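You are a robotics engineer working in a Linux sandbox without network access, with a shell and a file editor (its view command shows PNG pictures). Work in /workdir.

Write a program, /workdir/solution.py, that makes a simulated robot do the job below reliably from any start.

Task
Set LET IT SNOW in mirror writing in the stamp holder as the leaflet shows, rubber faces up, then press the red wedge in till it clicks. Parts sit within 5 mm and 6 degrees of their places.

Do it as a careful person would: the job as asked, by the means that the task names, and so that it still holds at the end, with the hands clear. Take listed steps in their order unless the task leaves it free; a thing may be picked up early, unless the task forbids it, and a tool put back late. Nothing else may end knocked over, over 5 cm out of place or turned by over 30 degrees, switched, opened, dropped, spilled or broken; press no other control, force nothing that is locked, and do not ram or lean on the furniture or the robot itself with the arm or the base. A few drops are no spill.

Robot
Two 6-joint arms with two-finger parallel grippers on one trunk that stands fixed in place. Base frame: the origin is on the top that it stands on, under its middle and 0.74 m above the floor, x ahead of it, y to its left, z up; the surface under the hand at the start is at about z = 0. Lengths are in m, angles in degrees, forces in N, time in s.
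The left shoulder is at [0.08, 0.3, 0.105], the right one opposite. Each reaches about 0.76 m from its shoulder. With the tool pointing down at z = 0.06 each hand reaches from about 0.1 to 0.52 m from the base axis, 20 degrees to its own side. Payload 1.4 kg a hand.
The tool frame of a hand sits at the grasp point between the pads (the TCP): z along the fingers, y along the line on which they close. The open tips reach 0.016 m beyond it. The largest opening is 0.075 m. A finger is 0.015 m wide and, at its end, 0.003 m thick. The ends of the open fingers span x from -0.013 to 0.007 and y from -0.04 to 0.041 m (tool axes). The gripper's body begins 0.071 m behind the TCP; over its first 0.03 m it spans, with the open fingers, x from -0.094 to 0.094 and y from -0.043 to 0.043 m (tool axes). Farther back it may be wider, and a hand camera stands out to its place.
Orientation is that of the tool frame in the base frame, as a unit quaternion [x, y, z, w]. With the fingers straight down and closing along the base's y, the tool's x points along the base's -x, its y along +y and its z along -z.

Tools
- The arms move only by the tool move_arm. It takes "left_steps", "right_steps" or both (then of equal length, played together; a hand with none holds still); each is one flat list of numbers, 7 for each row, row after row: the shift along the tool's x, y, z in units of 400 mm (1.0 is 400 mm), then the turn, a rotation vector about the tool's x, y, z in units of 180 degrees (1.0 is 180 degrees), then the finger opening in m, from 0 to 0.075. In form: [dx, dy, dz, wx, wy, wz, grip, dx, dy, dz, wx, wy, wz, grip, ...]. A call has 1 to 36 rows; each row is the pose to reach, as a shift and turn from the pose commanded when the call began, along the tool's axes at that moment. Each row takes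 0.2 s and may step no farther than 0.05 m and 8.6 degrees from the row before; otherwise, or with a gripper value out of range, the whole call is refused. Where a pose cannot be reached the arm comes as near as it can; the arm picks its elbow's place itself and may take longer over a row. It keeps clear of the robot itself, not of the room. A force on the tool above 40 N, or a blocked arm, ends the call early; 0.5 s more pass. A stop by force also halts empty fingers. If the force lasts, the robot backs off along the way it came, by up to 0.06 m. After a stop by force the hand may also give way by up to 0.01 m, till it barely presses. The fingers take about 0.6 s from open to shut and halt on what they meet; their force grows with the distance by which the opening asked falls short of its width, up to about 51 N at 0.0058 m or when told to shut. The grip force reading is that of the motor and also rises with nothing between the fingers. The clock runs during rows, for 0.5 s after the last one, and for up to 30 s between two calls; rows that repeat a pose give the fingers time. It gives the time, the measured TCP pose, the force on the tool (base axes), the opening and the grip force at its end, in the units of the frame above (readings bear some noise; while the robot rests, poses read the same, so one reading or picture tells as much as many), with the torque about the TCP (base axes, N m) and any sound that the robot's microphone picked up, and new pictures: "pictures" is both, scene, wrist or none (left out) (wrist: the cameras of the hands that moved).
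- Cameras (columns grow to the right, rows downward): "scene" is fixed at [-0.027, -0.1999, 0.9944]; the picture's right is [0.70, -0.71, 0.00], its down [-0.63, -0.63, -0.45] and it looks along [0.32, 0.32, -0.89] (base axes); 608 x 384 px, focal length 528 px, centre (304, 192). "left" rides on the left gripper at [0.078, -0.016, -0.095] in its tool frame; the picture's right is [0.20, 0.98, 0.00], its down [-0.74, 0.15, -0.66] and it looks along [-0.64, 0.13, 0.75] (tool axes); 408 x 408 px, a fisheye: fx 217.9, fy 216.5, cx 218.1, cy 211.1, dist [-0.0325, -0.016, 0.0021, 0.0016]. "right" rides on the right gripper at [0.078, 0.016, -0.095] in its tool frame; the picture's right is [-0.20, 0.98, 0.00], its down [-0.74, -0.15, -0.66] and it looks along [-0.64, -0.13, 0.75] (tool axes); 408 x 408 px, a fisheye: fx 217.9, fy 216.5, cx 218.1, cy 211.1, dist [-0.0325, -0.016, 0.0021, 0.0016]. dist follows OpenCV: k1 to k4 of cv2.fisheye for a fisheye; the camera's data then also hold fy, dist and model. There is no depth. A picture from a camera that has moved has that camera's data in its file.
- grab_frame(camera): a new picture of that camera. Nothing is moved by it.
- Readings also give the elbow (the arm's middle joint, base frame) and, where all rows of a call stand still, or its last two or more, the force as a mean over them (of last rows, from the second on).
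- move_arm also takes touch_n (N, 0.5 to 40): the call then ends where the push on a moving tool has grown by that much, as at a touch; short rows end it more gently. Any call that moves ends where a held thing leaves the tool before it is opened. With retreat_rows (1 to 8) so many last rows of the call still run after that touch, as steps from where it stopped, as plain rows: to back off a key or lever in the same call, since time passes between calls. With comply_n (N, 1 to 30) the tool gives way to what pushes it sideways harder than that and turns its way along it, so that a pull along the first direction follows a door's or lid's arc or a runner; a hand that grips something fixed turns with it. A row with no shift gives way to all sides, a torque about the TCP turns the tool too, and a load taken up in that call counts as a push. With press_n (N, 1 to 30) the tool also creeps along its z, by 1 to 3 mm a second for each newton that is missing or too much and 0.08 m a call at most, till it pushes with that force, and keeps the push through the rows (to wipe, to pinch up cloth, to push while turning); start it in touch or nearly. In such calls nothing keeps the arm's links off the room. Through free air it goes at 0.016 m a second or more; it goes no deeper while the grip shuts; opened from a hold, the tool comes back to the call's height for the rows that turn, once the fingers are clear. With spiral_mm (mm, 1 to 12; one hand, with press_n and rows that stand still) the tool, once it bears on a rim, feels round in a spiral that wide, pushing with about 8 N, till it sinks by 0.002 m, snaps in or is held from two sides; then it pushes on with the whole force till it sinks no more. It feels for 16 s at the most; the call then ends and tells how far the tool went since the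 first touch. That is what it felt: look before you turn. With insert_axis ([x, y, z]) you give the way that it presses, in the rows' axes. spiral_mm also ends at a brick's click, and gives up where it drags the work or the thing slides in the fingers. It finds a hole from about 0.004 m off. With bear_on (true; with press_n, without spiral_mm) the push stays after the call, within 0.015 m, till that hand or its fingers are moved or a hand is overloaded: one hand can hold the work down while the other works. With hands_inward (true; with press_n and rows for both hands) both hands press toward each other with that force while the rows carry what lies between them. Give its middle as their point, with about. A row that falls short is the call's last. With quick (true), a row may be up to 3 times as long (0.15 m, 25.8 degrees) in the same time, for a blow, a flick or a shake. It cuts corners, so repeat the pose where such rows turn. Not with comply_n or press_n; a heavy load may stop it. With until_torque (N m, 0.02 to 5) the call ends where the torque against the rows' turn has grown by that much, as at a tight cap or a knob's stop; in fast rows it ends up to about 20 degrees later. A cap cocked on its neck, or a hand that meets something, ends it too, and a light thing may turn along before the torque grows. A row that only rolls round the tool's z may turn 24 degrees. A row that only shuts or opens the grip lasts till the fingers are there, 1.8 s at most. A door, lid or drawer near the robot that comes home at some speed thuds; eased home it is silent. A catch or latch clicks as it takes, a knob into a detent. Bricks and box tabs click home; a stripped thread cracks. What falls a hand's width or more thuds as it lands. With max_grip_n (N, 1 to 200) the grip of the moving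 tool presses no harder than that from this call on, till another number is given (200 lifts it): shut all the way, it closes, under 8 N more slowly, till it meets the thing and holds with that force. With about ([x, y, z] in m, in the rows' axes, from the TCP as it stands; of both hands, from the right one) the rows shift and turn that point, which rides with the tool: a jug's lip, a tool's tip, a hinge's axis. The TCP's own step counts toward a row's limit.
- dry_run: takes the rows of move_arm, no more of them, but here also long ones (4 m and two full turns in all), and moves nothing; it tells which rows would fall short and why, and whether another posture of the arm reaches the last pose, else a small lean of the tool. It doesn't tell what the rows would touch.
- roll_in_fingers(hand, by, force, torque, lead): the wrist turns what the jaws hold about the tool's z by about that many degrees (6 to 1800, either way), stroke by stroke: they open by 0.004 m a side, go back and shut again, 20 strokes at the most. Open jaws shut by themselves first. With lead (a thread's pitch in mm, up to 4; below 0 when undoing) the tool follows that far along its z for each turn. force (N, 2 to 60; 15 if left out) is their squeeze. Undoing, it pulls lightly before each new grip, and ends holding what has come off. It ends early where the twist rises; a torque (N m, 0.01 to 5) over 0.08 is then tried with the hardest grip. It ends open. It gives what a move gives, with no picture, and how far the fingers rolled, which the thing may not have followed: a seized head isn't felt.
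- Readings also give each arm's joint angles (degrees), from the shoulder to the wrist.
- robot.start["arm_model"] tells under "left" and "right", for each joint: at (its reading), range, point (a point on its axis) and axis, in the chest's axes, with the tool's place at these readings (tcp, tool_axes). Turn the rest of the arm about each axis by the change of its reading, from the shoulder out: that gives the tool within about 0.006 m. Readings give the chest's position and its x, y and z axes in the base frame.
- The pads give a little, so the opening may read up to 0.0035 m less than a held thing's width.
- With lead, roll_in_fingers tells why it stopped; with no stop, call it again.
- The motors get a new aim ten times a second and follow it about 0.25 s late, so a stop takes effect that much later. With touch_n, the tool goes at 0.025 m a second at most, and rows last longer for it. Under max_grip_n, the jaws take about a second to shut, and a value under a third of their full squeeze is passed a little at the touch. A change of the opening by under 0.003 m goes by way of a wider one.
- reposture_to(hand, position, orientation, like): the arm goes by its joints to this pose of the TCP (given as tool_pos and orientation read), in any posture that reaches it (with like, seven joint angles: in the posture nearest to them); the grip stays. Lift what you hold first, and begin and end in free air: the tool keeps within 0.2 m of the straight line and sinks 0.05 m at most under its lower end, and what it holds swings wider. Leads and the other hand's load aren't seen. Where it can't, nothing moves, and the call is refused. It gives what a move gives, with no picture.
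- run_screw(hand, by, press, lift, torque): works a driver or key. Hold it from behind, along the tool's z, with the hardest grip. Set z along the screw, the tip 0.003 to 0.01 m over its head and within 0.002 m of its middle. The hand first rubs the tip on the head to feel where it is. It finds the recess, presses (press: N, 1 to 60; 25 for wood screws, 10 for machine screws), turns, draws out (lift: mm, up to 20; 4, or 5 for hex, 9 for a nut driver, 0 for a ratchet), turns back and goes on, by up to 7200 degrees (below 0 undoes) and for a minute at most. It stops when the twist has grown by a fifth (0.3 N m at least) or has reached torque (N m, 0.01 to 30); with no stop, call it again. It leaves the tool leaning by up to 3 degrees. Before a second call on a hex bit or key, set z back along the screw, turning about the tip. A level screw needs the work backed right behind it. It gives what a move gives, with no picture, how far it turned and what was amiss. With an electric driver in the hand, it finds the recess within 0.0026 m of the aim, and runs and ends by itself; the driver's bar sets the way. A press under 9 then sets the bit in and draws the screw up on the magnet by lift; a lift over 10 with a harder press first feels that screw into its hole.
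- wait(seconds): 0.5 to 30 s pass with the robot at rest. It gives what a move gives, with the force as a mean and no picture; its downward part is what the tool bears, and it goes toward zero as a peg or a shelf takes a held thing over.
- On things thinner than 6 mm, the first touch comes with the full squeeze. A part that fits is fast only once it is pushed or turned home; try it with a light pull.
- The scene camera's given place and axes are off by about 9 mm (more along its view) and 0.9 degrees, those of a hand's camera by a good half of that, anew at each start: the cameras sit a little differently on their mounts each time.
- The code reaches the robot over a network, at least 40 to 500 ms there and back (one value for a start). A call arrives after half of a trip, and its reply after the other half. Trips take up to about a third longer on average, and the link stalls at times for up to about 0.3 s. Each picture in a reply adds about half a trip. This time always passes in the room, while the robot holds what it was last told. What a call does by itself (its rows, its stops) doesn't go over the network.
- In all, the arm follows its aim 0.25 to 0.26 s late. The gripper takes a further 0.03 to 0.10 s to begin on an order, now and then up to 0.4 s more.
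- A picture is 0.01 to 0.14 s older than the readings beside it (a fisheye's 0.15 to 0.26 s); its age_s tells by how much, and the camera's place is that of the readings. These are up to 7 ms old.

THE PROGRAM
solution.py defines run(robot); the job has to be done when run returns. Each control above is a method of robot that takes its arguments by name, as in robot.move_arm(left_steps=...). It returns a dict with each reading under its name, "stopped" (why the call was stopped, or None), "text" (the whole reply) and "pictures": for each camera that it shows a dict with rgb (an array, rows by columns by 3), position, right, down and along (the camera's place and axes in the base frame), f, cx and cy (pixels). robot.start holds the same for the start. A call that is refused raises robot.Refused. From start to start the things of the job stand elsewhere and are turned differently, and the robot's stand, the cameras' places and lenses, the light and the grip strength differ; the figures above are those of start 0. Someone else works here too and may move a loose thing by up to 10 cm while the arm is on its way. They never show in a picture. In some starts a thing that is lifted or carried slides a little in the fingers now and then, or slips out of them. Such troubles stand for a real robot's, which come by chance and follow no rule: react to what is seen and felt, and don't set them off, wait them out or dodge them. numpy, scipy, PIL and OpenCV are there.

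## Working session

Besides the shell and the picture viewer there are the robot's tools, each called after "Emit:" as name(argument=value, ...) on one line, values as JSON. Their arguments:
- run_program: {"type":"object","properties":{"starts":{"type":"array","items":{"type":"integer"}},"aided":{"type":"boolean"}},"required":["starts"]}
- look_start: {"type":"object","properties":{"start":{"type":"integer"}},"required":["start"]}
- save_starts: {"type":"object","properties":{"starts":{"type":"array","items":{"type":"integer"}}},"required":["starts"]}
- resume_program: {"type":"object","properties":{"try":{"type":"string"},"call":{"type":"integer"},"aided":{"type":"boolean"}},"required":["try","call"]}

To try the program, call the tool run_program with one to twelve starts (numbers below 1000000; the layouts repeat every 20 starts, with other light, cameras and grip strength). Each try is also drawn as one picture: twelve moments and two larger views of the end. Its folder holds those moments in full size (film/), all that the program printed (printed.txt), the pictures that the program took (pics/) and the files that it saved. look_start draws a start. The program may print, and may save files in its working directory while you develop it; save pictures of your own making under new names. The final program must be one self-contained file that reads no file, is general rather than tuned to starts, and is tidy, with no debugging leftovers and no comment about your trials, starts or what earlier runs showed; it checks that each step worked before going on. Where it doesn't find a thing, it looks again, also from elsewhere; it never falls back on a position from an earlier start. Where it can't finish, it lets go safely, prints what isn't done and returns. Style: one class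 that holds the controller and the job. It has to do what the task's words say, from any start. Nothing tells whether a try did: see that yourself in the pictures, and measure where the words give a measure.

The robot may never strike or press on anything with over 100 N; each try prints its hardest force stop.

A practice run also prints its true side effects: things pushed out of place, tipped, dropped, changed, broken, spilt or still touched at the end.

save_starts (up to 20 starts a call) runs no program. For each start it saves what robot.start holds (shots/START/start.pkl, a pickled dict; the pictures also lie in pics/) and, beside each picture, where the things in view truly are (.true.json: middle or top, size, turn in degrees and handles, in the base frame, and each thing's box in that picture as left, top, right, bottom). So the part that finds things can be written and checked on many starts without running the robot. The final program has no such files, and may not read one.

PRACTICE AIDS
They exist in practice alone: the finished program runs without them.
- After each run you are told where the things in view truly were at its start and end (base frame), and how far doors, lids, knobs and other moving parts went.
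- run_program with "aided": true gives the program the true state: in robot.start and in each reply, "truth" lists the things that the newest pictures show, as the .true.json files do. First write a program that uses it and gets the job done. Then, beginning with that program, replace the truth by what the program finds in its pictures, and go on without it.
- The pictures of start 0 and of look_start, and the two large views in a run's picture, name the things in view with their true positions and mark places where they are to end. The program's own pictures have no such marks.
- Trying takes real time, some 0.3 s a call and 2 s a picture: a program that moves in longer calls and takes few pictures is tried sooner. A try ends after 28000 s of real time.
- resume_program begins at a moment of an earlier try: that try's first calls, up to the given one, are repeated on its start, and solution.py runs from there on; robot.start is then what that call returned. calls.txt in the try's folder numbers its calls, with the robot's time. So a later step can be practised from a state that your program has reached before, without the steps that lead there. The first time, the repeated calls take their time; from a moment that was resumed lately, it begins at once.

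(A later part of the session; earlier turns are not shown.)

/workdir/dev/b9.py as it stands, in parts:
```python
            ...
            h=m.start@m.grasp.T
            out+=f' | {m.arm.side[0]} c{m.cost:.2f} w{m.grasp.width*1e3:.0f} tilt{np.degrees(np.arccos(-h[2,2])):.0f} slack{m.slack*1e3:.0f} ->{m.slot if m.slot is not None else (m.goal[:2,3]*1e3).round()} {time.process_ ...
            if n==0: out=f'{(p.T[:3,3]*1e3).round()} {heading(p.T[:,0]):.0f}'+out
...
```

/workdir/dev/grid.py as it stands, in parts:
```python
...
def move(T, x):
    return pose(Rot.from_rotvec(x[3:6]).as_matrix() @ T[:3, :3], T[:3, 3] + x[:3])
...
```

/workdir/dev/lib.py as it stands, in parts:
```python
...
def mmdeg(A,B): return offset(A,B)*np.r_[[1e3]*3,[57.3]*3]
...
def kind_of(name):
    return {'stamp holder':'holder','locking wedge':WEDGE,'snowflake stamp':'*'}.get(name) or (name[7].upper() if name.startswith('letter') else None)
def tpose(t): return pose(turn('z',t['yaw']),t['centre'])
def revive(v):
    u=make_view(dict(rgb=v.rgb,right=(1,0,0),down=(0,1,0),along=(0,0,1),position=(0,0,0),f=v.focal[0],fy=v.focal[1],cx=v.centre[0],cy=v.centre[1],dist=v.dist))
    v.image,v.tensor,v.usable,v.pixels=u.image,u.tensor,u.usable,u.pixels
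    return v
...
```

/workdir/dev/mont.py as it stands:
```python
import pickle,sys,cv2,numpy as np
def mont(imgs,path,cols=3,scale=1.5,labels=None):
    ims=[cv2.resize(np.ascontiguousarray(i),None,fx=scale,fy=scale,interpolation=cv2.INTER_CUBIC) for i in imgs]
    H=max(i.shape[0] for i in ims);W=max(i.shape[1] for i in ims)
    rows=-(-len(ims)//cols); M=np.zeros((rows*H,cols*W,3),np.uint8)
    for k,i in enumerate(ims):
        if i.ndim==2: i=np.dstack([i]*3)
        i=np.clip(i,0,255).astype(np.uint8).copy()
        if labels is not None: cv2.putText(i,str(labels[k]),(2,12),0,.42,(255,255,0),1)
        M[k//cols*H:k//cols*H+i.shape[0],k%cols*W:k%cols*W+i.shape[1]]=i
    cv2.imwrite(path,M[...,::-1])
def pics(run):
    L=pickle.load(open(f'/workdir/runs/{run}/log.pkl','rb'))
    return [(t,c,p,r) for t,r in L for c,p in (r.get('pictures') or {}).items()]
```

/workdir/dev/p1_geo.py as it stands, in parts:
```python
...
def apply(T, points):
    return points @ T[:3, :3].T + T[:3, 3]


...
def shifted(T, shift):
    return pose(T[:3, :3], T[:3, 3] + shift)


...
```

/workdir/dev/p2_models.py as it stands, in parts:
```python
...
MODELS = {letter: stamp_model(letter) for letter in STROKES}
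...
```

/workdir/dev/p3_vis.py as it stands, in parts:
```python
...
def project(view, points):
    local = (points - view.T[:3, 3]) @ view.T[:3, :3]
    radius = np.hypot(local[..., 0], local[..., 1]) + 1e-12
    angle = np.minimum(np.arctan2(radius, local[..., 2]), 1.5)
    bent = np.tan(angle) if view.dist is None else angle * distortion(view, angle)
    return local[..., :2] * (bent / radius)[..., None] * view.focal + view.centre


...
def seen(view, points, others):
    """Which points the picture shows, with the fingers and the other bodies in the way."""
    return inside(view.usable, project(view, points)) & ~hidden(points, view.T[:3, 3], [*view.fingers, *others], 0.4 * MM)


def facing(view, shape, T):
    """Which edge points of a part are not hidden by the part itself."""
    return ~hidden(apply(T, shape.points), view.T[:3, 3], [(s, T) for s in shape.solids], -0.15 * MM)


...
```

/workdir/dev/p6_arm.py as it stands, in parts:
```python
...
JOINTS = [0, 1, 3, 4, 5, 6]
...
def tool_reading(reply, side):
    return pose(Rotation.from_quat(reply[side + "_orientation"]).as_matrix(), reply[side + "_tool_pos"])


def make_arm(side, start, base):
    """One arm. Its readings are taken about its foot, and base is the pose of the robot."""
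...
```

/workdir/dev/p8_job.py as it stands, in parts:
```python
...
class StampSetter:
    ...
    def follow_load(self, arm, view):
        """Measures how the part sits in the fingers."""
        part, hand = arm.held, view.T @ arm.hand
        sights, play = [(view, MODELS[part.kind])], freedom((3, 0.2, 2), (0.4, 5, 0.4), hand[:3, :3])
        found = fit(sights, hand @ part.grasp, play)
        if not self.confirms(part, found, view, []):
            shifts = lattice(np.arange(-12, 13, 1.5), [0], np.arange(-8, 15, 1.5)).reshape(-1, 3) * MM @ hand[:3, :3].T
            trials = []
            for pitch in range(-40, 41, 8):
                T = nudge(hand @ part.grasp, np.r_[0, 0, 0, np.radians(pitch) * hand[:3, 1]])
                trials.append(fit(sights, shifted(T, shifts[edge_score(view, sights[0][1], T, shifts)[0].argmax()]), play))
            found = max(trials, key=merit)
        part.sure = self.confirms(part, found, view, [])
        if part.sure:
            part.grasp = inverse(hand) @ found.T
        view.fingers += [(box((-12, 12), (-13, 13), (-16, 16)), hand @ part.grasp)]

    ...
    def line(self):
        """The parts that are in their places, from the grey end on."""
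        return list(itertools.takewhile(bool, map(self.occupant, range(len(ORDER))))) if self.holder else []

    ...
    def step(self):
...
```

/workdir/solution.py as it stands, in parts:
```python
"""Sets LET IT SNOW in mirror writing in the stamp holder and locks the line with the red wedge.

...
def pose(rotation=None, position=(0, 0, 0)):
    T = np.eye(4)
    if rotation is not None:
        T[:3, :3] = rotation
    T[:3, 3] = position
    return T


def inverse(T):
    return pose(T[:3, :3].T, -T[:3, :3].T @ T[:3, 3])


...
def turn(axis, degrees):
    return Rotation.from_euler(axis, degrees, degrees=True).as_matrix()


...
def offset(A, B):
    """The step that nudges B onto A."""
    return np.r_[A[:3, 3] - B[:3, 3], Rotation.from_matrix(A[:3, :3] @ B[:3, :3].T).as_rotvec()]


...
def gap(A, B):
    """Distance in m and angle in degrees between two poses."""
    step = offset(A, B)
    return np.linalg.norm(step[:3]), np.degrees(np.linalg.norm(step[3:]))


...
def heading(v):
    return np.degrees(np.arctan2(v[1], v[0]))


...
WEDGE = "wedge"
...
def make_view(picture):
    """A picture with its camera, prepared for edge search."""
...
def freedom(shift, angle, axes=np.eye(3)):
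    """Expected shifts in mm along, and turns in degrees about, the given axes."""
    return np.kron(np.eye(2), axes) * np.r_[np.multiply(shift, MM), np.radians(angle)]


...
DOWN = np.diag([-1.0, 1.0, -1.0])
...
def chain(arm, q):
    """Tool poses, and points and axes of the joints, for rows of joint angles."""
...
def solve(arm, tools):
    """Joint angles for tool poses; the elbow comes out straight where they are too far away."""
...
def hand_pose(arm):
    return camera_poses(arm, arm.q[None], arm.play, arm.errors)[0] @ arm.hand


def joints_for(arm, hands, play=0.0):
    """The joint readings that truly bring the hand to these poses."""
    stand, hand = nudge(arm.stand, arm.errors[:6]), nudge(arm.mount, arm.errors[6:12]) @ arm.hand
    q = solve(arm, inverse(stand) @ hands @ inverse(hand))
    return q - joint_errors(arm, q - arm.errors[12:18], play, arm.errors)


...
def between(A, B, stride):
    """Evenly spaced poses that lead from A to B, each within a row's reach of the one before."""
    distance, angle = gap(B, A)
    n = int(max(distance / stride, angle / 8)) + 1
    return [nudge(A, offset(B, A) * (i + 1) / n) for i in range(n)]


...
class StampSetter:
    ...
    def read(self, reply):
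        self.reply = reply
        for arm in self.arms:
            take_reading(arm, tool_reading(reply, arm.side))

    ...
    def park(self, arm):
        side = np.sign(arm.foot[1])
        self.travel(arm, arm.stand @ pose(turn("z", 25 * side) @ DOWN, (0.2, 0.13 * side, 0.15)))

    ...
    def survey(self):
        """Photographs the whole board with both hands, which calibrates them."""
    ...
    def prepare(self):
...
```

```bash
cd /workdir/dev; cat > t2.py <<'EOF'

import pickle,time,traceback
class Spy:
    def __init__(s,robot):
        s.r=robot; s.start=robot.start; s.f=open('log.txt','w'); s.truth={}; s.B=None; s.n=0; s.t=0; s.frames=[]; s.fresh={}
        s.note(robot.start)
    def log(s,*a): print(*a,file=s.f,flush=True)
    def note(s,r):
        tr=r.get('truth') or []
        for t in tr:
            if 'board' in t['name'] and s.B is None:
                s.B=pose(turn('z',t['yaw']),t['centre']); s.B[2,3]=0
        if tr: s.fresh=tr
    def true_parts(s):
        out=[]
        for t in s.fresh:
            n=t['name']; k={'stamp holder':'holder','locking wedge':WEDGE,'snowflake stamp':'*'}.get(n) or (n[7].upper() if n.startswith('letter') else None)
            if k and s.B is not None: out.append((k,inverse(s.B)@pose(turn('z',t['yaw']),t['centre']),t.get('tilt',0)))
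        return out
    def move_arm(s,**k):
        r=s.r.move_arm(**k); s.n+=1; s.t=r['t']; side=[x for x in k if x.endswith('_steps')][0][:-6]
        snd=[l for l in r['text'].splitlines() if 'sound' in l.lower() or 'click' in l.lower()]
        s.log(f"      #{s.n} t{r['t']:.1f} {side[0]} rows{len(k[side+'_steps'])//7} F{np.round(r[side+'_contact_force'],0)} w{r[side+'_gripper_width']*1e3:.1f} g{r[side+'_grip_force']:.0f}",r['stopped'] or '',*snd)
        return r
    def grab_frame(s,**k):
        r=s.r.grab_frame(**k); s.n+=1; s.note(r); return r
    def __getattr__(s,n): return getattr(s.r,n)
def f6(A,B): return ' '.join(f'{x:.1f}' for x in offset(A,B)*np.r_[[1e3]*3,[57.3]*3])
def short(x):
    if isinstance(x,Record):
        if hasattr(x,'side'): return x.side
        if hasattr(x,'slack'): return f'move({x.arm.side} c{x.cost:.2f} w{x.grasp.width*1e3:.0f} slot{x.slot} to{(x.goal[:2,3]*1e3).round()})'
        if hasattr(x,'kind'): return f'{x.kind}@{(x.T[:3,3]*1e3).round(1)}/{heading(x.T[:,0]):.0f}/up{x.T[2,2]:.2f}'
        if hasattr(x,'number'): return f'view{x.number}'
    if isinstance(x,np.ndarray): return str(((x[:3,3] if x.shape==(4,4) else x)*1e3).round(1)) if x.size<=16 else '..'
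    if isinstance(x,float): return f'{x:.4g}'
    return str(x)[:30]
def traced(job,spy,names):
    depth=[0]
    def wrap(name):
        f=getattr(job,name)
        def g(*a,**k):
            spy.log(' '*depth[0]+name,*map(short,a)); depth[0]+=1; t0=time.process_time()
            try: r=f(*a,**k)
            finally: depth[0]-=1
            extra=''
            if name=='settle': extra='miss '+f6(hand_pose(a[0]),a[1])+' trim '+short(a[0].trim)
            spy.log(' '*depth[0]+'<'+name,short(r),f'{time.process_time()-t0:.1f}s',extra)
            if name in('observe','survey'): report(job,spy,r,a[0] if a else None)
            return r
        setattr(job,name,g)
    for n in names:
        if hasattr(job,n): wrap(n)
    pic=job.picture
    def picture(arm):
        before=hand_pose(arm); v=pic(arm)
        spy.log(f'      view{v.number} call#{spy.n} located{int(v.located)} surprise',f6(v.T@arm.hand,before),'after',f6(v.T@arm.hand,hand_pose(arm)))
        spy.frames.append(Record(**{k:x for k,x in vars(v).items() if k not in('image','tensor','pixels','usable')},truth=spy.true_parts(),hand=arm.hand,side=arm.side))
        return v
    job.picture=picture
def report(job,spy,view,arm):
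    tp=spy.true_parts(); out=[]
    things=[(p,p.T,'') for p in [*job.parts,job.holder] if p and view and p.seen==view.number]
    if arm and arm.held: things.append((arm.held,view.T@arm.hand@arm.held.grasp,f'HELD sure{int(arm.held.sure)} '))
    for p,T,tag in things:
        c=[t for t in tp if gap(t[1],T)[0]<0.02]
        if c:
            k,U,tilt=min(c,key=lambda t:gap(t[1],T)[0]); d=(T[:3,3]-U[:3,3])*1e3; dy=(heading(T[:,0])-heading(U[:,0])+90)%180-90
            if tag or k!=p.kind or np.abs(d).max()>0.8 or abs(dy)>1.5 or k=='holder': out.append(f"{tag}{p.kind}{'' if k==p.kind else '!='+k} e{d.round(1)} {dy:.1f} tilt{tilt}")
        elif tp: out.append(f'{tag}{p.kind} notruth')
    spy.log('        known',''.join(str(p.kind or '?')[0] for p in job.parts),'|',' ; '.join(out))
    if spy.frames and view:
        spy.frames[-1].parts=[(p.kind,p.T) for p in [*job.parts,job.holder] if p]+([(arm.held.kind,view.T@arm.hand@arm.held.grasp)] if arm.held else [])
    H=[t[1] for t in tp if t[0]=='holder']
    if H:
        inside_=[(k,inverse(H[0])@U,tilt) for k,U,tilt in tp if k!='holder' and (np.abs((inverse(H[0])@U)[:3,3])<(.13,.02,.04)).all()]
        spy.log('        TRUE holder',short(H[0]),f'{heading(H[0][:,0]):.1f}',*[f'{k}{(U[:3,3]*1e3).round(1)}{heading(U[:,0]):.0f}/{t}' for k,U,t in sorted(inside_,key=lambda x:x[1][0,3])[-2:]])
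NAMES='survey step plan pick insert put_down let_go settle travel observe examine search look_at park recover lock press verify clear'.split()
def run(robot):
    np.set_printoptions(precision=2,suppress=True,linewidth=200)
    spy=Spy(robot); job=StampSetter(spy); traced(job,spy,NAMES)
    try:
        dev_main(job,spy)
    except Exception:
        spy.log(traceback.format_exc()); print(traceback.format_exc()[-600:])
    pickle.dump(spy.frames,open('frames.pkl','wb'))
    print('t',spy.t,'calls',spy.n,'pics',job.pictures,'cpu',round(time.process_time()))
EOF
cat > m1.py <<'EOF'
def dev_main(job,spy):
    job.prepare(); job.survey()
    for _ in range(4):
        job.step()
        if any(a.held for a in job.arms): break
    print(len(job.line()))
EOF
cat p[0-9]_*.py t2.py m1.py > ../solution.py; python -c "import ast;ast.parse(open('../solution.py').read())"
```

```text
(no output)
```

Emit:
run_program(starts=[2], aided=true)

```text
start 2: the program ran to its end; ended at 91 s after 29 calls; force stops 0; side effects: type w is still touched; picture: runs/010_start2/film.png
truly, at the start (base frame, m): stamp holder middle [0.31, 0.02, 0.021], turned -90.0 degrees; letter w stamp middle [0.437, -0.081, 0.024], turned -109.0 degrees; letter o stamp middle [0.484, -0.168, 0.024], turned -144.0 degrees; letter n stamp middle [0.44, -0.025, 0.024], turned -95.0 degrees; letter s stamp middle [0.254, 0.023, 0.024], turned 96.0 degrees; snowflake stamp middle [0.347, 0.21, 0.024], turned 99.0 degrees; letter t stamp middle [0.451, 0.148, 0.024], turned -32.0 degrees; letter i stamp middle [0.342, -0.289, 0.024], turned 22.0 degrees; snowflake stamp middle [0.509, 0.129, 0.024], turned -108.0 degrees; letter t stamp middle [0.46, -0.225, 0.024], turned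 14.0 degrees; letter e stamp middle [0.33, 0.276, 0.024], turned 91.0 degrees; letter l stamp middle [0.493, -0.269, 0.024], turned 124.0 degrees; locking wedge middle [0.269, -0.238, 0.025], turned -86.0 degrees; letter h stamp middle [0.465, 0.23, 0.024], turned -90.0 degrees; letter a stamp middle [0.395, 0.02, 0.024], turned -90.0 degrees; blue project board middle [0.37, 0.02, 0.009], turned -90.0 degrees
truly, at the end (base frame, m): stamp holder middle [0.31, 0.02, 0.021], turned -90.0 degrees; letter w stamp middle [0.309, 0.127, 0.087], turned -90.0 degrees; letter o stamp middle [0.484, -0.168, 0.024], turned -144.0 degrees; letter n stamp middle [0.44, -0.025, 0.024], turned -95.0 degrees; letter s stamp middle [0.254, 0.023, 0.024], turned 96.0 degrees; snowflake stamp middle [0.347, 0.21, 0.024], turned 99.0 degrees; letter t stamp middle [0.451, 0.148, 0.024], turned -32.0 degrees; letter i stamp middle [0.342, -0.289, 0.024], turned 22.0 degrees; snowflake stamp middle [0.509, 0.129, 0.024], turned -108.0 degrees; letter t stamp middle [0.46, -0.225, 0.024], turned 14.0 degrees; letter e stamp middle [0.33, 0.276, 0.024], turned 91.0 degrees; letter l stamp middle [0.493, -0.269, 0.024], turned 125.0 degrees; blue project board middle [0.37, 0.02, 0.009], turned -90.0 degrees; letter a stamp middle [0.395, 0.02, 0.024], turned -90.0 degrees; letter h stamp middle [0.465, 0.23, 0.024], turned -90.0 degrees; greeting stamp leaflet middle [0.637, 0.02, 0.133], turned -90.0 degrees
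0
t 90.4 calls 29 pics 10 cpu 35
```

```bash
cd /workdir/runs/010_start2; sed -n '/<survey/,$p' log.txt; ls; cat calls.txt | tail -5
```

```text
<survey None 30.3s 
        known E*HA*TSNIOTWw? | 
        TRUE holder [ -0. -60.  21.] 0.0
step
 plan W@[100.7  67.1  24. ]/-18/up1.00 0
 <plan move(right c1.49 w24 slot0 to[-110.  -60.]) 0.0s 
 pick W@[100.7  67.1  24. ]/-18/up1.00 move(right c1.49 w24 slot0 to[-110.  -60.])
  travel right [106.3  65.2  83.1]
      #19 t73.6 r rows21 F[0. 0. 1.] w36.0 g0 
  <travel True 0.1s 
  observe right
      view9 call#20 located1 surprise 7.3 -5.2 -2.0 -0.5 -0.5 0.3 after 0.1 -0.1 0.0 -0.0 0.0 0.0
  <observe view9 1.2s 
        known E*HA*TSNIOTWw? | W e[-0.   0.2  0. ] 1.7 tilt0 ; holder e[-0.1 -0.   0. ] 0.0 tilt0
        TRUE holder [ -0. -60.  21.] 0.0
      #21 t77.2 r rows3 F[1. 1. 1.] w36.0 g0 
  settle right [106.5  65.5  41.4] 0.001
      #22 t78.8 r rows3 F[-2. -1.  1.] w36.0 g0 
      #23 t80.2 r rows2 F[-2. -1.  0.] w36.0 g0 
      #24 t81.7 r rows2 F[-2. -1. -0.] w36.0 g0 
      #25 t83.1 r rows2 F[-3. -1.  1.] w36.0 g0 
  <settle True 0.0s miss -1.1 1.9 -0.1 -0.3 0.6 -0.8 trim [ 1.   1.1 -1.6]
      #26 t84.7 r rows2 F[-2. -1.  1.] w23.0 g45 
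      #27 t86.9 r rows6 F[-1.  0. -1.] w23.0 g45 
 <pick True 1.4s 
 insert right 0
  travel right [-101.6  -60.1   98.1]
      #28 t90.4 r rows12 F[-3. -3. -1.] w23.0 g45 
  <travel True 0.0s 
  observe right
      view10 call#29 located1 surprise -0.6 -1.0 1.7 -0.3 0.3 -0.3 after -0.0 -0.0 0.2 -0.1 0.0 -0.1
  <observe view10 2.0s 
        known E*HA*TSNIOTw? | holder e[0.5 0.2 0.5] -0.0 tilt0 ; HELD sure0 W e[-0.3  0.1  0.2] 0.5 tilt2
        TRUE holder [ -0. -60.  21.] 0.0
 <insert False 2.1s 
<step False 3.5s 
calls.txt
film
film.png
frames.pkl
log.txt
pics
printed.txt
solution.py
25 83.1 s move_arm
26 84.7 s move_arm
27 86.9 s move_arm
28 90.4 s move_arm
29 90.9 s grab_frame
```

```bash
cd /workdir/dev; cat >> lib.py <<'EOF'
def frames(run):
    F=pickle.load(open(glob.glob(f'/workdir/runs/{run}*/frames.pkl')[0] if '/' not in run else run,'rb'))
    return {v.number:revive(v) for v in F}
def annotate(v,scale=2,gamma=.75):
    im=cv2.resize((np.clip((v.rgb/255.)**gamma*265,0,255)).astype(np.uint8),None,fx=scale,fy=scale,interpolation=cv2.INTER_CUBIC)
    for k,T in getattr(v,'parts',[]):
        sh=MODELS[k]; P=apply(T,sh.points); keep=facing(v,sh,T)&seen(Record(**{**vars(v),'fingers':v.fingers[:4]}),P,[])
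        for p in project(v,P[keep]): cv2.circle(im,tuple(((p+.5)*scale-.5).round().astype(int)),1 if scale>2 else 0,(0,255,0),-1)
    return im
EOF
cat > s.py <<'EOF'
from lib import *
F=frames(sys.argv[1]); ns=list(map(int,sys.argv[2:]))
mont([annotate(F[n])[:620,40:] for n in ns],'../v/a.png',min(len(ns),2) if len(ns)<5 else 3,1 if len(ns)<5 else .7,ns)
EOF
python s.py 010_start2 9 10; grep view ../runs/010_start2/log.txt
```

```text
      view1 call#3 located1 surprise 9.6 7.3 8.1 4.1 -1.7 0.9 after 0.1 0.3 -0.1 -0.0 -0.0 0.0
      view2 call#5 located1 surprise 1.4 0.4 -3.9 -0.8 -0.0 0.3 after -0.0 -0.1 0.0 -0.0 0.0 0.1
      view3 call#7 located1 surprise 2.2 -4.0 -2.9 -0.8 -0.1 -0.4 after 0.1 -0.1 0.1 -0.1 -0.0 -0.0
      view4 call#9 located1 surprise -0.8 1.5 0.2 0.3 0.3 -0.5 after -0.1 0.2 0.0 0.1 0.0 -0.0
      view5 call#12 located1 surprise 7.7 -3.1 4.7 2.6 0.9 0.2 after -0.1 0.1 0.1 -0.0 0.0 -0.0
      view6 call#14 located1 surprise 3.3 -0.2 -4.0 -0.5 -0.3 -0.1 after 0.1 0.1 -0.0 -0.0 -0.0 -0.0
      view7 call#16 located1 surprise -2.9 -1.3 -0.4 -0.0 -0.7 0.2 after 0.1 -0.1 0.1 -0.0 -0.1 -0.0
      view8 call#18 located1 surprise 1.3 3.3 -0.3 -0.1 -0.2 0.1 after 0.1 0.0 0.0 -0.0 -0.0 -0.0
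      view9 call#20 located1 surprise 7.3 -5.2 -2.0 -0.5 -0.5 0.3 after 0.1 -0.1 0.0 -0.0 0.0 0.0
  <observe view9 1.2s 
      view10 call#29 located1 surprise -0.6 -1.0 1.7 -0.3 0.3 -0.3 after -0.0 -0.0 0.2 -0.1 0.0 -0.1
  <observe view10 2.0s 
```

View /workdir/v/a.png

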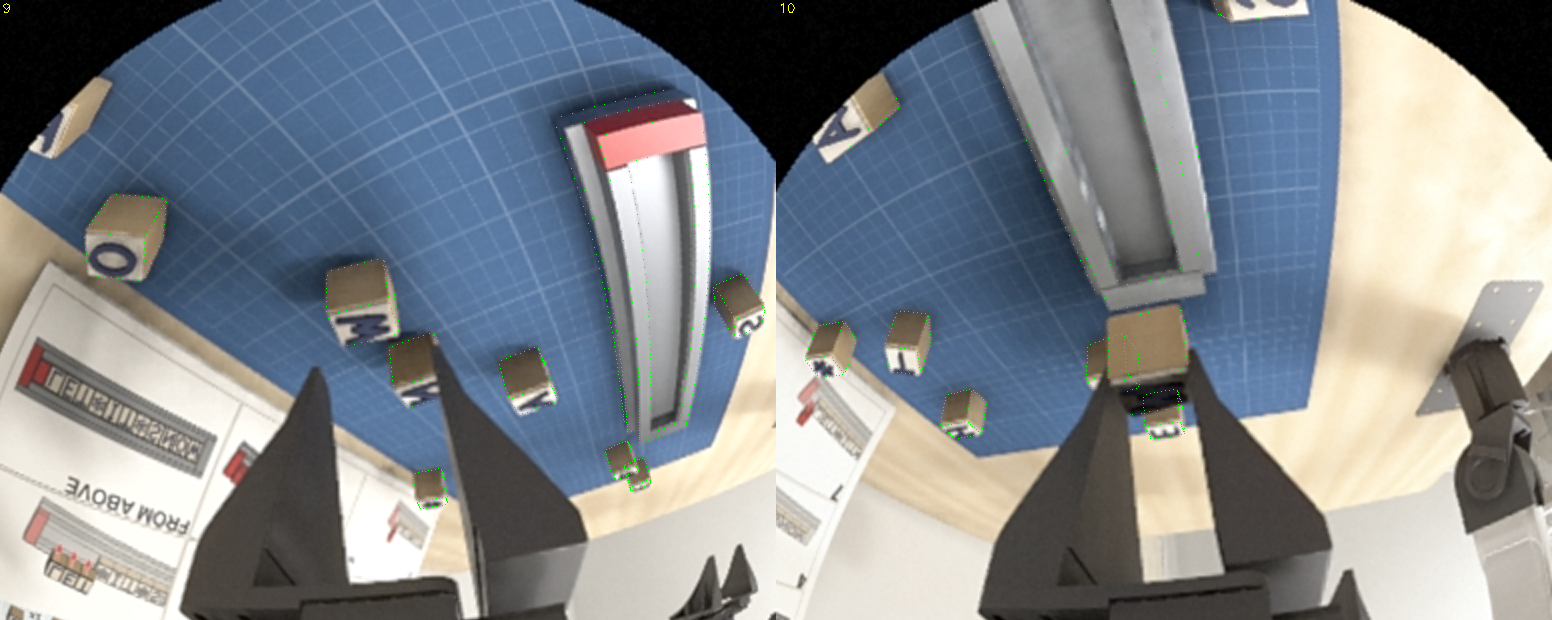

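```bash
cd /workdir/dev; python - <<'EOF'
s=open('p8_job.py').read()
s=s.replace('''        sights, play = [(view, MODELS[part.kind])], freedom((3, 0.2, 2), (0.4, 5, 0.4), hand[:3, :3])
''','''        sights = [(view, MODELS[WEDGE if part.kind == WEDGE else None])]
        play = freedom((3, 0.2, 2), (0.4, 5, 0.4), hand[:3, :3])
''')
open('p8_job.py','w').write(s)
s=open('t2.py').read()
s=s.replace("    pic=job.picture\n","""    drv=job.drive
    def drive(arm,*a,**k):
        q0=arm.q.copy(); r=drv(arm,*a,**k)
        spy.log('          dq',(arm.q-q0).round(2),'lag',(solve(arm,arm.aim[None])[0]-arm.q).round(2),'mm',((arm.aim-chain(arm,arm.q[None])[0][0])[:3,3]*1e3).round(1))
        return r
    job.drive=drive
    pic=job.picture
""")
s=s.replace("before=hand_pose(arm); v=pic(arm)","before=hand_pose(arm); q0=arm.q.copy(); v=pic(arm); spy.log('          creep',(arm.q-q0).round(2))")
open('t2.py','w').write(s)
EOF
cat p[0-9]_*.py t2.py m1.py > ../solution.py
```

```text
(no output)
```

Emit:
run_program(starts=[2], aided=true)

```text
start 2: the program ran to its end; ended at 99 s after 32 calls; force stops 0; side effects: type w is still touched; picture: runs/011_start2/film.png
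truly, at the start (base frame, m): stamp holder middle [0.31, 0.02, 0.021], turned -90.0 degrees; letter w stamp middle [0.437, -0.081, 0.024], turned -109.0 degrees; letter o stamp middle [0.484, -0.168, 0.024], turned -144.0 degrees; letter n stamp middle [0.44, -0.025, 0.024], turned -95.0 degrees; letter s stamp middle [0.254, 0.023, 0.024], turned 96.0 degrees; snowflake stamp middle [0.347, 0.21, 0.024], turned 99.0 degrees; letter t stamp middle [0.451, 0.148, 0.024], turned -32.0 degrees; letter i stamp middle [0.342, -0.289, 0.024], turned 22.0 degrees; snowflake stamp middle [0.509, 0.129, 0.024], turned -108.0 degrees; letter t stamp middle [0.46, -0.225, 0.024], turned 14.0 degrees; letter e stamp middle [0.33, 0.276, 0.024], turned 91.0 degrees; letter l stamp middle [0.493, -0.269, 0.024], turned 124.0 degrees; locking wedge middle [0.269, -0.238, 0.025], turned -86.0 degrees; letter h stamp middle [0.465, 0.23, 0.024], turned -90.0 degrees; letter a stamp middle [0.395, 0.02, 0.024], turned -90.0 degrees; blue project board middle [0.37, 0.02, 0.009], turned -90.0 degrees
truly, at the end (base frame, m): stamp holder middle [0.31, 0.02, 0.021], turned -90.0 degrees; letter w stamp middle [0.313, 0.126, 0.056], turned -91.0 degrees; letter o stamp middle [0.484, -0.168, 0.024], turned -144.0 degrees; letter n stamp middle [0.44, -0.025, 0.024], turned -95.0 degrees; letter s stamp middle [0.254, 0.023, 0.024], turned 96.0 degrees; snowflake stamp middle [0.347, 0.21, 0.024], turned 99.0 degrees; letter t stamp middle [0.451, 0.148, 0.024], turned -32.0 degrees; letter i stamp middle [0.342, -0.289, 0.024], turned 22.0 degrees; snowflake stamp middle [0.509, 0.129, 0.024], turned -108.0 degrees; letter t stamp middle [0.46, -0.225, 0.024], turned 14.0 degrees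; letter e stamp middle [0.33, 0.276, 0.024], turned 91.0 degrees; letter l stamp middle [0.493, -0.269, 0.024], turned 125.0 degrees; blue project board middle [0.37, 0.02, 0.009], turned -90.0 degrees; letter a stamp middle [0.395, 0.02, 0.024], turned -90.0 degrees; letter h stamp middle [0.465, 0.23, 0.024], turned -90.0 degrees; greeting stamp leaflet middle [0.637, 0.02, 0.133], turned -90.0 degrees
0
t 98.7 calls 32 pics 10 cpu 36
```

```bash
cd /workdir/runs/011_start2; grep -v "TRUE\|known\|^ *<\?travel\|observe" log.txt | cut -c1-170
```

```text
survey
 park right
      #1 t3.2 r rows9 F[ 1. -2.  1.] w75.0 g0 
          dq [-48.93 -24.51  25.78  -0.99   0.76   1.02] lag [-0.15 -0.43  0.35  0.26 -0.42 -0.57] mm [-1.7  2.2  0.5]
 <park True 0.0s 
      #2 t8.4 l rows21 F[-0. -0. -1.] w75.0 g0 
          dq [-33.66 -28.66  46.29  -4.56 -14.75  49.53] lag [ 0.05 -0.13  0.15 -0.17 -0.56  0.63] mm [ 1.4 -1.4  0.4]
          creep [ 0.54 -0.06 -0.18  0.16  0.23  0.59]
      view1 call#3 located1 surprise 9.6 7.2 8.0 4.1 -1.7 1.0 after 0.1 0.3 -0.1 -0.0 -0.0 0.0
      #4 t12.7 l rows11 F[-3. -1. -0.] w36.0 g0 
          dq [ 13.99  35.41 -41.66   3.63  -0.21  16.29] lag [ 0.06  0.4  -0.79  0.82  0.42  0.28] mm [-0.2  0.6  0.6]
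          creep [ 0.23  0.1  -0.26  0.19  0.23  0.33]
      view2 call#5 located1 surprise 1.4 0.4 -3.7 -0.7 0.0 0.4 after -0.0 -0.0 0.0 -0.0 0.0 0.1
      #6 t16.4 l rows9 F[3. 1. 1.] w75.0 g0 
          dq [25.2  -2.38  4.2  -7.9  -2.58 14.31] lag [ 0.12 -0.23 -0.13 -0.23 -0.6   0.32] mm [ 1.2 -2.5  2.9]
          creep [ 0.26  0.18 -0.33  0.22  0.18  0.24]
      view3 call#7 located1 surprise 2.6 -4.3 -3.5 -1.0 -0.1 -0.4 after 0.1 -0.2 0.1 -0.1 0.0 -0.1
      #8 t20.0 l rows8 F[ 1.  1. -0.] w75.0 g0 
          dq [  7.87 -17.36  21.73   3.68   2.88 -22.93] lag [ 0.21 -0.65  0.7  -0.04  0.81 -0.43] mm [-3.4  2.3 -0.6]
          creep [ 0.22  0.12 -0.32  0.21  0.18  0.17]
      view4 call#9 located1 surprise -1.3 1.0 0.5 0.3 0.5 -0.1 after -0.1 0.1 0.1 0.1 0.0 0.0
  park left
      #10 t25.8 l rows11 F[1. 1. 1.] w75.0 g0 
          dq [-62.05 -11.36  -2.7    4.68  17.74 -54.34] lag [-0.13 -0.33 -0.37  0.37  0.85 -1.7 ] mm [-3.5  2.6  3. ]
  <park True 0.0s 
      #11 t29.3 r rows12 F[1. 0. 1.] w75.0 g0 
          dq [ 23.96  -4.7   21.36  -3.55 -15.4   47.56] lag [-0.06 -0.14  0.15 -0.38 -0.53  0.57] mm [1.8 0.8 0.1]
          creep [ 0.1  -0.17  0.09  0.07  0.11  0.17]
      view5 call#12 located1 surprise 7.5 -3.0 4.9 2.7 0.8 0.1 after -0.1 0.1 0.1 -0.0 0.0 -0.0
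      #13 t33.2 r rows10 F[-2.  0. -2.] w36.0 g0 
          dq [ 11.46  33.82 -40.2    2.    -1.79  19.45] lag [-0.1   0.72 -0.5   0.26 -0.37  0.53] mm [ 1.7  0.1 -1.6]
          creep [ 0.09 -0.03  0.02  0.1   0.16  0.05]
      view6 call#14 located1 surprise 3.3 -0.0 -4.2 -0.6 -0.3 -0.0 after 0.1 0.1 -0.0 -0.0 -0.0 -0.0
      #15 t37.1 r rows10 F[-2. -0. -0.] w75.0 g0 
          dq [25.73  1.49 -2.42 -6.64 -3.71 16.81] lag [-0.03  0.49 -0.09 -0.23 -0.28  0.01] mm [ 1.1  0.7 -2.5]
          creep [ 0.07 -0.   -0.02  0.12  0.08  0.06]
      view7 call#16 located1 surprise -3.2 -1.9 -0.2 0.0 -0.7 0.2 after 0.1 -0.1 0.1 -0.0 -0.1 -0.0
      #17 t40.7 r rows8 F[ 3.  1. -0.] w75.0 g0 
          dq [  9.31 -14.43  20.42   3.9    1.46 -23.28] lag [ 0.35 -0.64  1.16 -0.32  1.11 -0.61] mm [-4.4 -3.2 -2.9]
          creep [ 0.14 -0.1   0.15 -0.07  0.13  0.12]
      view8 call#18 located1 surprise 1.6 4.1 -0.5 -0.0 -0.2 0.1 after 0.1 0.0 -0.0 -0.0 -0.0 -0.0
<survey None 31.8s 
step
 plan W@[100.7  67.1  24. ]/-19/up1.00 0
 <plan move(right c1.49 w24 slot0 to[-110.  -60.]) 0.0s 
 pick W@[100.7  67.1  24. ]/-19/up1.00 move(right c1.49 w24 slot0 to[-110.  -60.])
      #19 t75.1 r rows21 F[3. 1. 0.] w36.0 g0 
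          dq [   5.31   12.44  -19.69  -17.59    4.07 -102.58] lag [ 0.02 -0.02 -0.25  0.11  0.55 -0.78] mm [ 1.8 -1.2  1.2]
          creep [ 0.07  0.09 -0.14  0.07 -0.07  0.08]
      view9 call#20 located1 surprise 7.7 -4.1 -2.3 -0.7 -0.5 0.3 after 0.1 -0.1 0.0 -0.0 0.0 0.0
      #21 t78.9 r rows3 F[-1. -1.  1.] w36.0 g0 
          dq [ 0.48  1.21  2.   -4.34  0.11 -0.2 ] lag [ 0.09  0.13  0.12 -0.11  0.3  -0.79] mm [ 0.5 -0.5 -1.6]
  settle right [106.5  65.5  41.4] 0.001
      #22 t80.5 r rows3 F[-0. -1.  1.] w36.0 g0 
          dq [-0.01  0.58  3.62 -3.95 -0.09 -0.03] lag [ 0.12  0.27  0.01 -0.42  0.4  -0.74] mm [ 1.9  0.3 -1.9]
      #23 t82.0 r rows2 F[-2. -1. -0.] w36.0 g0 
          dq [ 0.    0.46 -0.04 -0.41 -0.02 -0.16] lag [ 0.12  0.3  -0.21 -0.25  0.42 -0.58] mm [ 2.2  0.4 -1.2]
  <settle True 0.0s miss 0.5 -0.7 -0.4 -0.6 0.4 -0.9 trim [-0.8  1.6 -2.2]
      #24 t83.6 r rows2 F[-1. -0.  1.] w23.0 g45 
      #25 t85.8 r rows6 F[-0. -0.  0.] w23.0 g46 
          dq [ -0.12  -0.39 -11.69  11.51  -0.08   0.06] lag [-0.09 -0.44  0.3   0.84 -0.05  0.07] mm [-4.  -2.6  1.3]
 <pick True 1.5s 
 insert right 0
      #26 t89.2 r rows12 F[ 0. -0.  0.] w23.0 g45 
          dq [ 29.44  13.29 -23.54   6.81   2.44  10.94] lag [ 0.14  0.03 -0.03  0.7   0.52  0.6 ] mm [-1.7 -2.5 -0.6]
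          creep [ 0.04  0.08 -0.15 -0.05 -0.12  0.1 ]
      view10 call#27 located1 surprise -0.5 -0.7 1.5 -0.3 0.4 -0.3 after -0.0 -0.0 0.2 -0.1 0.1 -0.1
      #28 t92.8 r rows2 F[2. 4. 0.] w23.0 g45 
          dq [-0.85 -4.57 11.56 -8.56 -1.29 -0.05] lag [ 0.11 -0.43  0.1  -0.64 -0.36  0.47] mm [-0.7  3.   3.6]
  settle right [-98.8 -59.5  70.7] 0.0007
      #29 t94.5 r rows3 F[2. 3. 0.] w23.0 g45 
          dq [ 0.16 -0.39  4.5  -4.41 -0.02  0.12] lag [ 0.   -0.27  0.07 -0.52 -0.33  0.41] mm [-0.1  2.2  2.4]
      #30 t95.9 r rows2 F[-0. -2. -0.] w23.0 g45 
          dq [ 0.17  0.04 -1.11 -0.15  0.07  0.06] lag [-0.02  0.18 -0.17  0.47 -0.34  0.49] mm [-1.8 -0.7 -0.9]
      #31 t97.3 r rows2 F[2. 3. 0.] w23.0 g45 
          dq [ 0.02 -0.31  1.43 -0.05  0.01  0.06] lag [ 0.07 -0.15 -0.05 -0.41 -0.31  0.54] mm [-0.6  2.4  2. ]
      #32 t98.7 r rows2 F[-1. -2. -1.] w23.0 g45 
          dq [ 0.02  0.13 -0.9   0.03 -0.06  0.04] lag [ 0.14  0.28 -0.5   0.32 -0.22  0.6 ] mm [-1.8  1.5  0.1]
  <settle False 0.0s miss -0.3 1.0 2.2 0.6 -0.1 0.3 trim [-2.7 -2.6  0.3]
 <insert False 1.6s 
<step False 3.1s 
```

```bash
cd /workdir/dev; cat > c1.py <<'EOF'
from lib import *
for run in ['004_start2','005_start17','006_start2']:
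    L=pickle.load(open(f'/workdir/runs/{run}/log.pkl','rb'))
    print(run,len(L),[t for t,r in L][:6])
    for side in('left','right'):
        M=[]
        for t,r in L:
            p=(r.get('pictures') or {}).get(side)
            if p is not None and side+'_tool_pos' in r:
                C=pose(Rotation.from_matrix(np.array([p['right'],p['down'],p['along']]).T).as_matrix(),p['position'])
                M.append(inverse(tool_reading(r,side))@C)
        if M: print(side,len(M)); print(np.array([mmdeg(m,M[0]) for m in M[1:7]]))
s=pickle.load(open(glob.glob('/workdir/shots/*/start.pkl')[0],'rb'))
print(s['left_tool_pos'],s['left_orientation'],s['left_joint angles'],s['pictures']['left']['position'],s['pictures']['left']['right'])
EOF
python c1.py
```

```text
004_start2 37 ['start', '', '', 'a', '', '']
left 13
[[-0.35 -1.09  0.34 -0.15 -0.21 -0.1 ]
 [-0.4  -0.48  1.46 -0.13 -0.4  -0.07]
 [ 0.14 -0.34  0.62 -0.07 -0.13 -0.08]
 [-0.42 -0.23  1.03  0.12 -0.25  0.09]
 [-1.49 -1.15  0.43  0.07 -0.35  0.01]
 [-0.02  0.14  1.2  -0.19 -0.02 -0.04]]
right 1
[]
005_start17 167 ['start', 'go', 'cal', 'go', 'cal', 'go']
left 29
[[-0.74  0.65  1.27 -0.01 -0.51  0.31]
 [-1.27 -1.14  1.02 -0.26 -0.49 -0.42]
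 [ 0.86  0.43 -0.59  0.59  0.01  0.53]
 [-1.1  -2.07 -0.17  0.02 -0.05 -0.78]
 [-1.38 -1.27 -0.79  0.26  0.26 -0.01]
 [-0.59  0.58  0.76 -0.31 -0.23  0.22]]
right 29
[[ 0.07 -1.05  0.07 -0.14  0.03 -0.42]
 [ 0.11 -0.85  1.09  0.05 -0.19 -0.67]
 [-0.88  1.08  1.58 -0.19 -0.55  0.77]
 [-0.53  1.57  0.42 -0.02  0.24  0.38]
 [ 0.17 -1.   -0.14  0.73  0.01  0.07]
 [-1.29 -1.71  1.12 -0.09 -0.43 -0.83]]
006_start2 134 ['start', '', '', '', '', 'glyph letter i stamp']
left 13
[[ 1.15  1.19  1.01 -0.11 -0.31 -0.03]
 [-0.15 -1.31  0.64 -0.08 -0.14 -0.01]
 [-0.05 -1.17  0.72 -0.05 -0.2   0.01]
 [ 0.04 -1.12  0.41  0.01 -0.22  0.06]
 [ 0.02 -1.23  0.54 -0.06 -0.17  0.07]
 [ 0.67  1.02  0.35 -0.15 -0.24 -0.09]]
right 23
[[-0.42  0.58  0.67  0.08 -0.06 -0.05]
 [-0.33 -0.41  0.41  0.16 -0.13 -0.04]
 [-0.25 -0.18  0.81  0.19 -0.26  0.11]
 [-0.72 -0.01  0.36  0.03 -0.11  0.05]
 [-0.96 -0.57  0.55  0.   -0.18  0.  ]
 [-1.05 -0.08  0.67  0.04 -0.24  0.01]]
[0.3995, 0.2969, 0.1302] [-0.003, 1.0, -0.004, 0.004] [0.2, 24.7, 0.0, 73.1, 81.6, 89.5, 0.7] [0.32 0.28 0.23] [-0.21  0.98 -0.01]
```

```bash
cd /workdir/dev; cat > c1.py <<'EOF'
from lib import *
run='005_start17'
L=pickle.load(open(f'/workdir/runs/{run}/log.pkl','rb'))
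start=L[0][1]
print([k for k in L[2][1]], L[2][1]['text'][:700])
side='left'
arm=make_arm(side,start,pose())
last=None
n=0
for t,r in L:
    p=(r.get('pictures') or {}).get(side)
    if side+'_tool_pos' not in r: continue
    tool=shifted(tool_reading(r,side),-arm.foot); q=solve(arm,tool[None])[0]
    qj=np.array(r[side+'_joint angles'])[JOINTS]
    if p is not None and n<14:
        n+=1
        C=pose(Rotation.from_matrix(np.array([p['right'],p['down'],p['along']]).T).as_matrix(),p['position'])
        qc=solve(arm,shifted(C@inverse(arm.mount),-arm.foot)[None])[0]
        print(t,r['t'],'tool-joint',(q-qj).round(2),'cam-joint',(qc-qj).round(2),'dq',(qj-last).round(1) if last is not None else '',p.get('age_s'))
    last=qj
EOF
python c1.py
```

```text
['stopped', 'text', 't', 'left_tool_pos', 'left_orientation', 'left_contact_force', 'left_torque', 'left_gripper_width', 'left_grip_force', 'left_joint angles', 'left_elbow', 'right_tool_pos', 'right_orientation', 'right_contact_force', 'right_torque', 'right_gripper_width', 'right_grip_force', 'right_joint angles', 'right_elbow', "left joints allow a turn about the tool's z of", 'chest position', 'chest axes', 'cmd', 'taken', 'truth', 'pictures'] taken
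start 0.0 tool-joint [-0.02  0.09 -0.18  0.15  0.04  0.03] cam-joint [-0.02  0.09 -0.18  0.15  0.04  0.03] dq  0.176
cal 2.1 tool-joint [ 0.02  0.15 -0.17  0.04 -0.   -0.07] cam-joint [ 0.04  0.05 -0.03 -0.5  -0.12 -0.33] dq [0. 0. 0. 0. 0. 0.] 0.167
cal 5.4 tool-joint [ 0.04  0.02 -0.05  0.08  0.08 -0.04] cam-joint [ 0.12  0.02 -0.07 -0.35  0.45  0.41] dq [0. 0. 0. 0. 0. 0.] 0.166
cal 8.2 tool-joint [ 0.07 -0.01 -0.03 -0.06  0.08  0.02] cam-joint [-0.02 -0.11 -0.04  0.28 -0.48 -0.64] dq [0. 0. 0. 0. 0. 0.] 0.184
cal 13.4 tool-joint [ 0.01 -0.03 -0.01  0.02  0.03  0.13] cam-joint [-0.16  0.05 -0.16  0.08  0.04  0.76] dq [0. 0. 0. 0. 0. 0.] 0.192
cal 17.0 tool-joint [-0.03  0.13 -0.03  0.1   0.01 -0.03] cam-joint [-0.34  0.35 -0.26 -0.04 -0.37 -0.29] dq [0. 0. 0. 0. 0. 0.] 0.164
cal 20.1 tool-joint [-0.07 -0.02 -0.01  0.02 -0.09 -0.02] cam-joint [-0.13  0.15 -0.1   0.09  0.24 -0.3 ] dq [0. 0. 0. 0. 0. 0.] 0.167
cal 23.6 tool-joint [-0.01  0.06 -0.12  0.17  0.02 -0.06] cam-joint [-0.01  0.25 -0.38  0.63 -0.03 -0.36] dq [0. 0. 0. 0. 0. 0.] 0.176
cal 27.3 tool-joint [-0.03  0.05 -0.08  0.03  0.01  0.01] cam-joint [-0.31  0.32 -0.12  0.03 -0.28 -0.32] dq [0. 0. 0. 0. 0. 0.] 0.165
cal 32.7 tool-joint [-0.04  0.08 -0.06  0.07  0.04 -0.06] cam-joint [ 0.11 -0.08  0.03  0.08 -0.01 -0.33] dq [0. 0. 0. 0. 0. 0.] 0.166
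cal 37.2 tool-joint [ 0.13 -0.02 -0.13  0.07  0.18  0.02] cam-joint [-0.13  0.22 -0.38  0.02  0.07  1.03] dq [0. 0. 0. 0. 0. 0.] 0.19
cal 43.0 tool-joint [-0.01 -0.    0.02  0.02 -0.04 -0.05] cam-joint [-0.01 -0.08  0.08  0.09 -0.06 -0.86] dq [0. 0. 0. 0. 0. 0.] 0.16
cal 47.0 tool-joint [ 0.02 -0.08  0.18 -0.07 -0.09 -0.  ] cam-joint [ 0.14 -0.39  0.68 -0.24 -0.11  0.18] dq [0. 0. 0. 0. 0. 0.] 0.171
cal 50.0 tool-joint [-0.04 -0.   -0.02 -0.02 -0.11  0.07] cam-joint [ 0.07 -0.23  0.29 -0.6  -0.03  0.27] dq [0. 0. 0. 0. 0. 0.] 0.188
```

```bash
cd /workdir/dev; cat > t3.py <<'EOF'

import pickle
def run(robot):
    job=StampSetter(robot); job.prepare(); arm=job.arms[1]; L=[]
    job.park(job.arms[0])
    home=arm.stand@pose(turn('z',20)@DOWN,(0.31,0.1,0.10))
    job.drive(arm,joints_for(arm,np.array(between(hand_pose(arm),home,.03))),rest=5)
    q0=solve(arm,arm.aim[None])[0]
    def go(tag,rows,**k):
        path=chain(arm,q0+np.array(rows))[0]
        steps=np.array([offset(inverse(arm.aim)@T,pose()) for T in path])
        r=robot.move_arm(right_steps=np.c_[steps[:,:3]/.4,steps[:,3:]/np.pi,np.full(len(steps),.03)].ravel().tolist(),**k)
        job.read(r); arm.aim=path[-1]
        L.append((tag,np.array(rows),arm.q-q0,np.array(r['right_joint angles'])[JOINTS]-q0,r['t'],r['right_contact_force']))
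        return r
    S=np.array([1,1,-1,1,1,1.])
    for i in range(3):
        r=go('hold',[0*S]*2,pictures='wrist')
        M=inverse(tool_reading(r,'right'))@make_view(r['pictures']['right']).T
        g=inverse(tool_reading(r,'right'))@make_view(robot.grab_frame(camera='right')['pictures']['right']).T
        print(*[(offset(x,arm.mount)*np.r_[[1e3]*3,[57.3]*3]).round(2) for x in (M,g)])
    for a in np.r_[np.arange(.2,1.7,.2),np.arange(1.4,-1.7,-.2),np.arange(-1.4,.1,.2)]: go('stair',[a*S]*2)
    for i in range(4): go('wait',[0*S]*5)
    rng=np.random.default_rng(0)
    F=np.array([.15,.35,.25,.5,.5,.6])*S
    for name,pat in (('none',[0,0]),('d1',[2,2,-1.6,-1.6,1.3,1.3,-1,-1,.7,.7,0,0]),('d2',[3,-3,2.6,-2.6,2.2,-2.2,1.8,-1.8,1.4,-1.4,1,-1,0,0]),('d3',[1.5,1.5,-1.2,-1.2,0,0])):
        for i in range(8):
            go('away',[rng.uniform(-2,2,6)]*2)
            go(name,[p*F for p in pat])
    pickle.dump(L,open('L.pkl','wb'))
EOF
cat p[0-9]_*.py t3.py > ../solution.py
```

```text
(no output)
```

Emit:
run_program(starts=[2], aided=true)

```text
start 2: the program ran to its end; ended at 200 s after 108 calls; force stops 0; side effects: none; picture: runs/012_start2/film.png
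truly, at the start (base frame, m): stamp holder middle [0.31, 0.02, 0.021], turned -90.0 degrees; letter w stamp middle [0.437, -0.081, 0.024], turned -109.0 degrees; letter o stamp middle [0.484, -0.168, 0.024], turned -144.0 degrees; letter n stamp middle [0.44, -0.025, 0.024], turned -95.0 degrees; letter s stamp middle [0.254, 0.023, 0.024], turned 96.0 degrees; snowflake stamp middle [0.347, 0.21, 0.024], turned 99.0 degrees; letter t stamp middle [0.451, 0.148, 0.024], turned -32.0 degrees; letter i stamp middle [0.342, -0.289, 0.024], turned 22.0 degrees; snowflake stamp middle [0.509, 0.129, 0.024], turned -108.0 degrees; letter t stamp middle [0.46, -0.225, 0.024], turned 14.0 degrees; letter e stamp middle [0.33, 0.276, 0.024], turned 91.0 degrees; letter l stamp middle [0.493, -0.269, 0.024], turned 124.0 degrees; locking wedge middle [0.269, -0.238, 0.025], turned -86.0 degrees; letter h stamp middle [0.465, 0.23, 0.024], turned -90.0 degrees; letter a stamp middle [0.395, 0.02, 0.024], turned -90.0 degrees; blue project board middle [0.37, 0.02, 0.009], turned -90.0 degrees
truly, at the end (base frame, m): stamp holder middle [0.31, 0.02, 0.021], turned -90.0 degrees; letter w stamp middle [0.437, -0.081, 0.024], turned -109.0 degrees; letter o stamp middle [0.484, -0.168, 0.024], turned -144.0 degrees; letter n stamp middle [0.44, -0.025, 0.024], turned -95.0 degrees; letter s stamp middle [0.254, 0.023, 0.024], turned 96.0 degrees; snowflake stamp middle [0.347, 0.21, 0.024], turned 99.0 degrees; letter t stamp middle [0.451, 0.148, 0.024], turned -32.0 degrees; letter i stamp middle [0.342, -0.289, 0.024], turned 22.0 degrees; snowflake stamp middle [0.509, 0.129, 0.024], turned -108.0 degrees; letter e stamp middle [0.33, 0.276, 0.024], turned 91.0 degrees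; letter l stamp middle [0.493, -0.269, 0.024], turned 124.0 degrees; locking wedge middle [0.269, -0.238, 0.025], turned -86.0 degrees; letter a stamp middle [0.395, 0.02, 0.024], turned -90.0 degrees; blue project board middle [0.37, 0.02, 0.009], turned -90.0 degrees; greeting stamp leaflet middle [0.637, 0.02, 0.133], turned -90.0 degrees; letter h stamp middle [0.465, 0.23, 0.024], turned -90.0 degrees
[-0.02  0.24  0.18  0.07  0.02 -0.  ] [-0.02  0.24  0.18  0.07  0.02 -0.  ]
[-0.12  0.21  0.18  0.07  0.02 -0.01] [-0.12  0.21  0.18  0.07  0.02 -0.01]
[-0.12  0.21  0.18  0.07  0.02 -0.01] [-0.12  0.21  0.18  0.07  0.02 -0.01]
```

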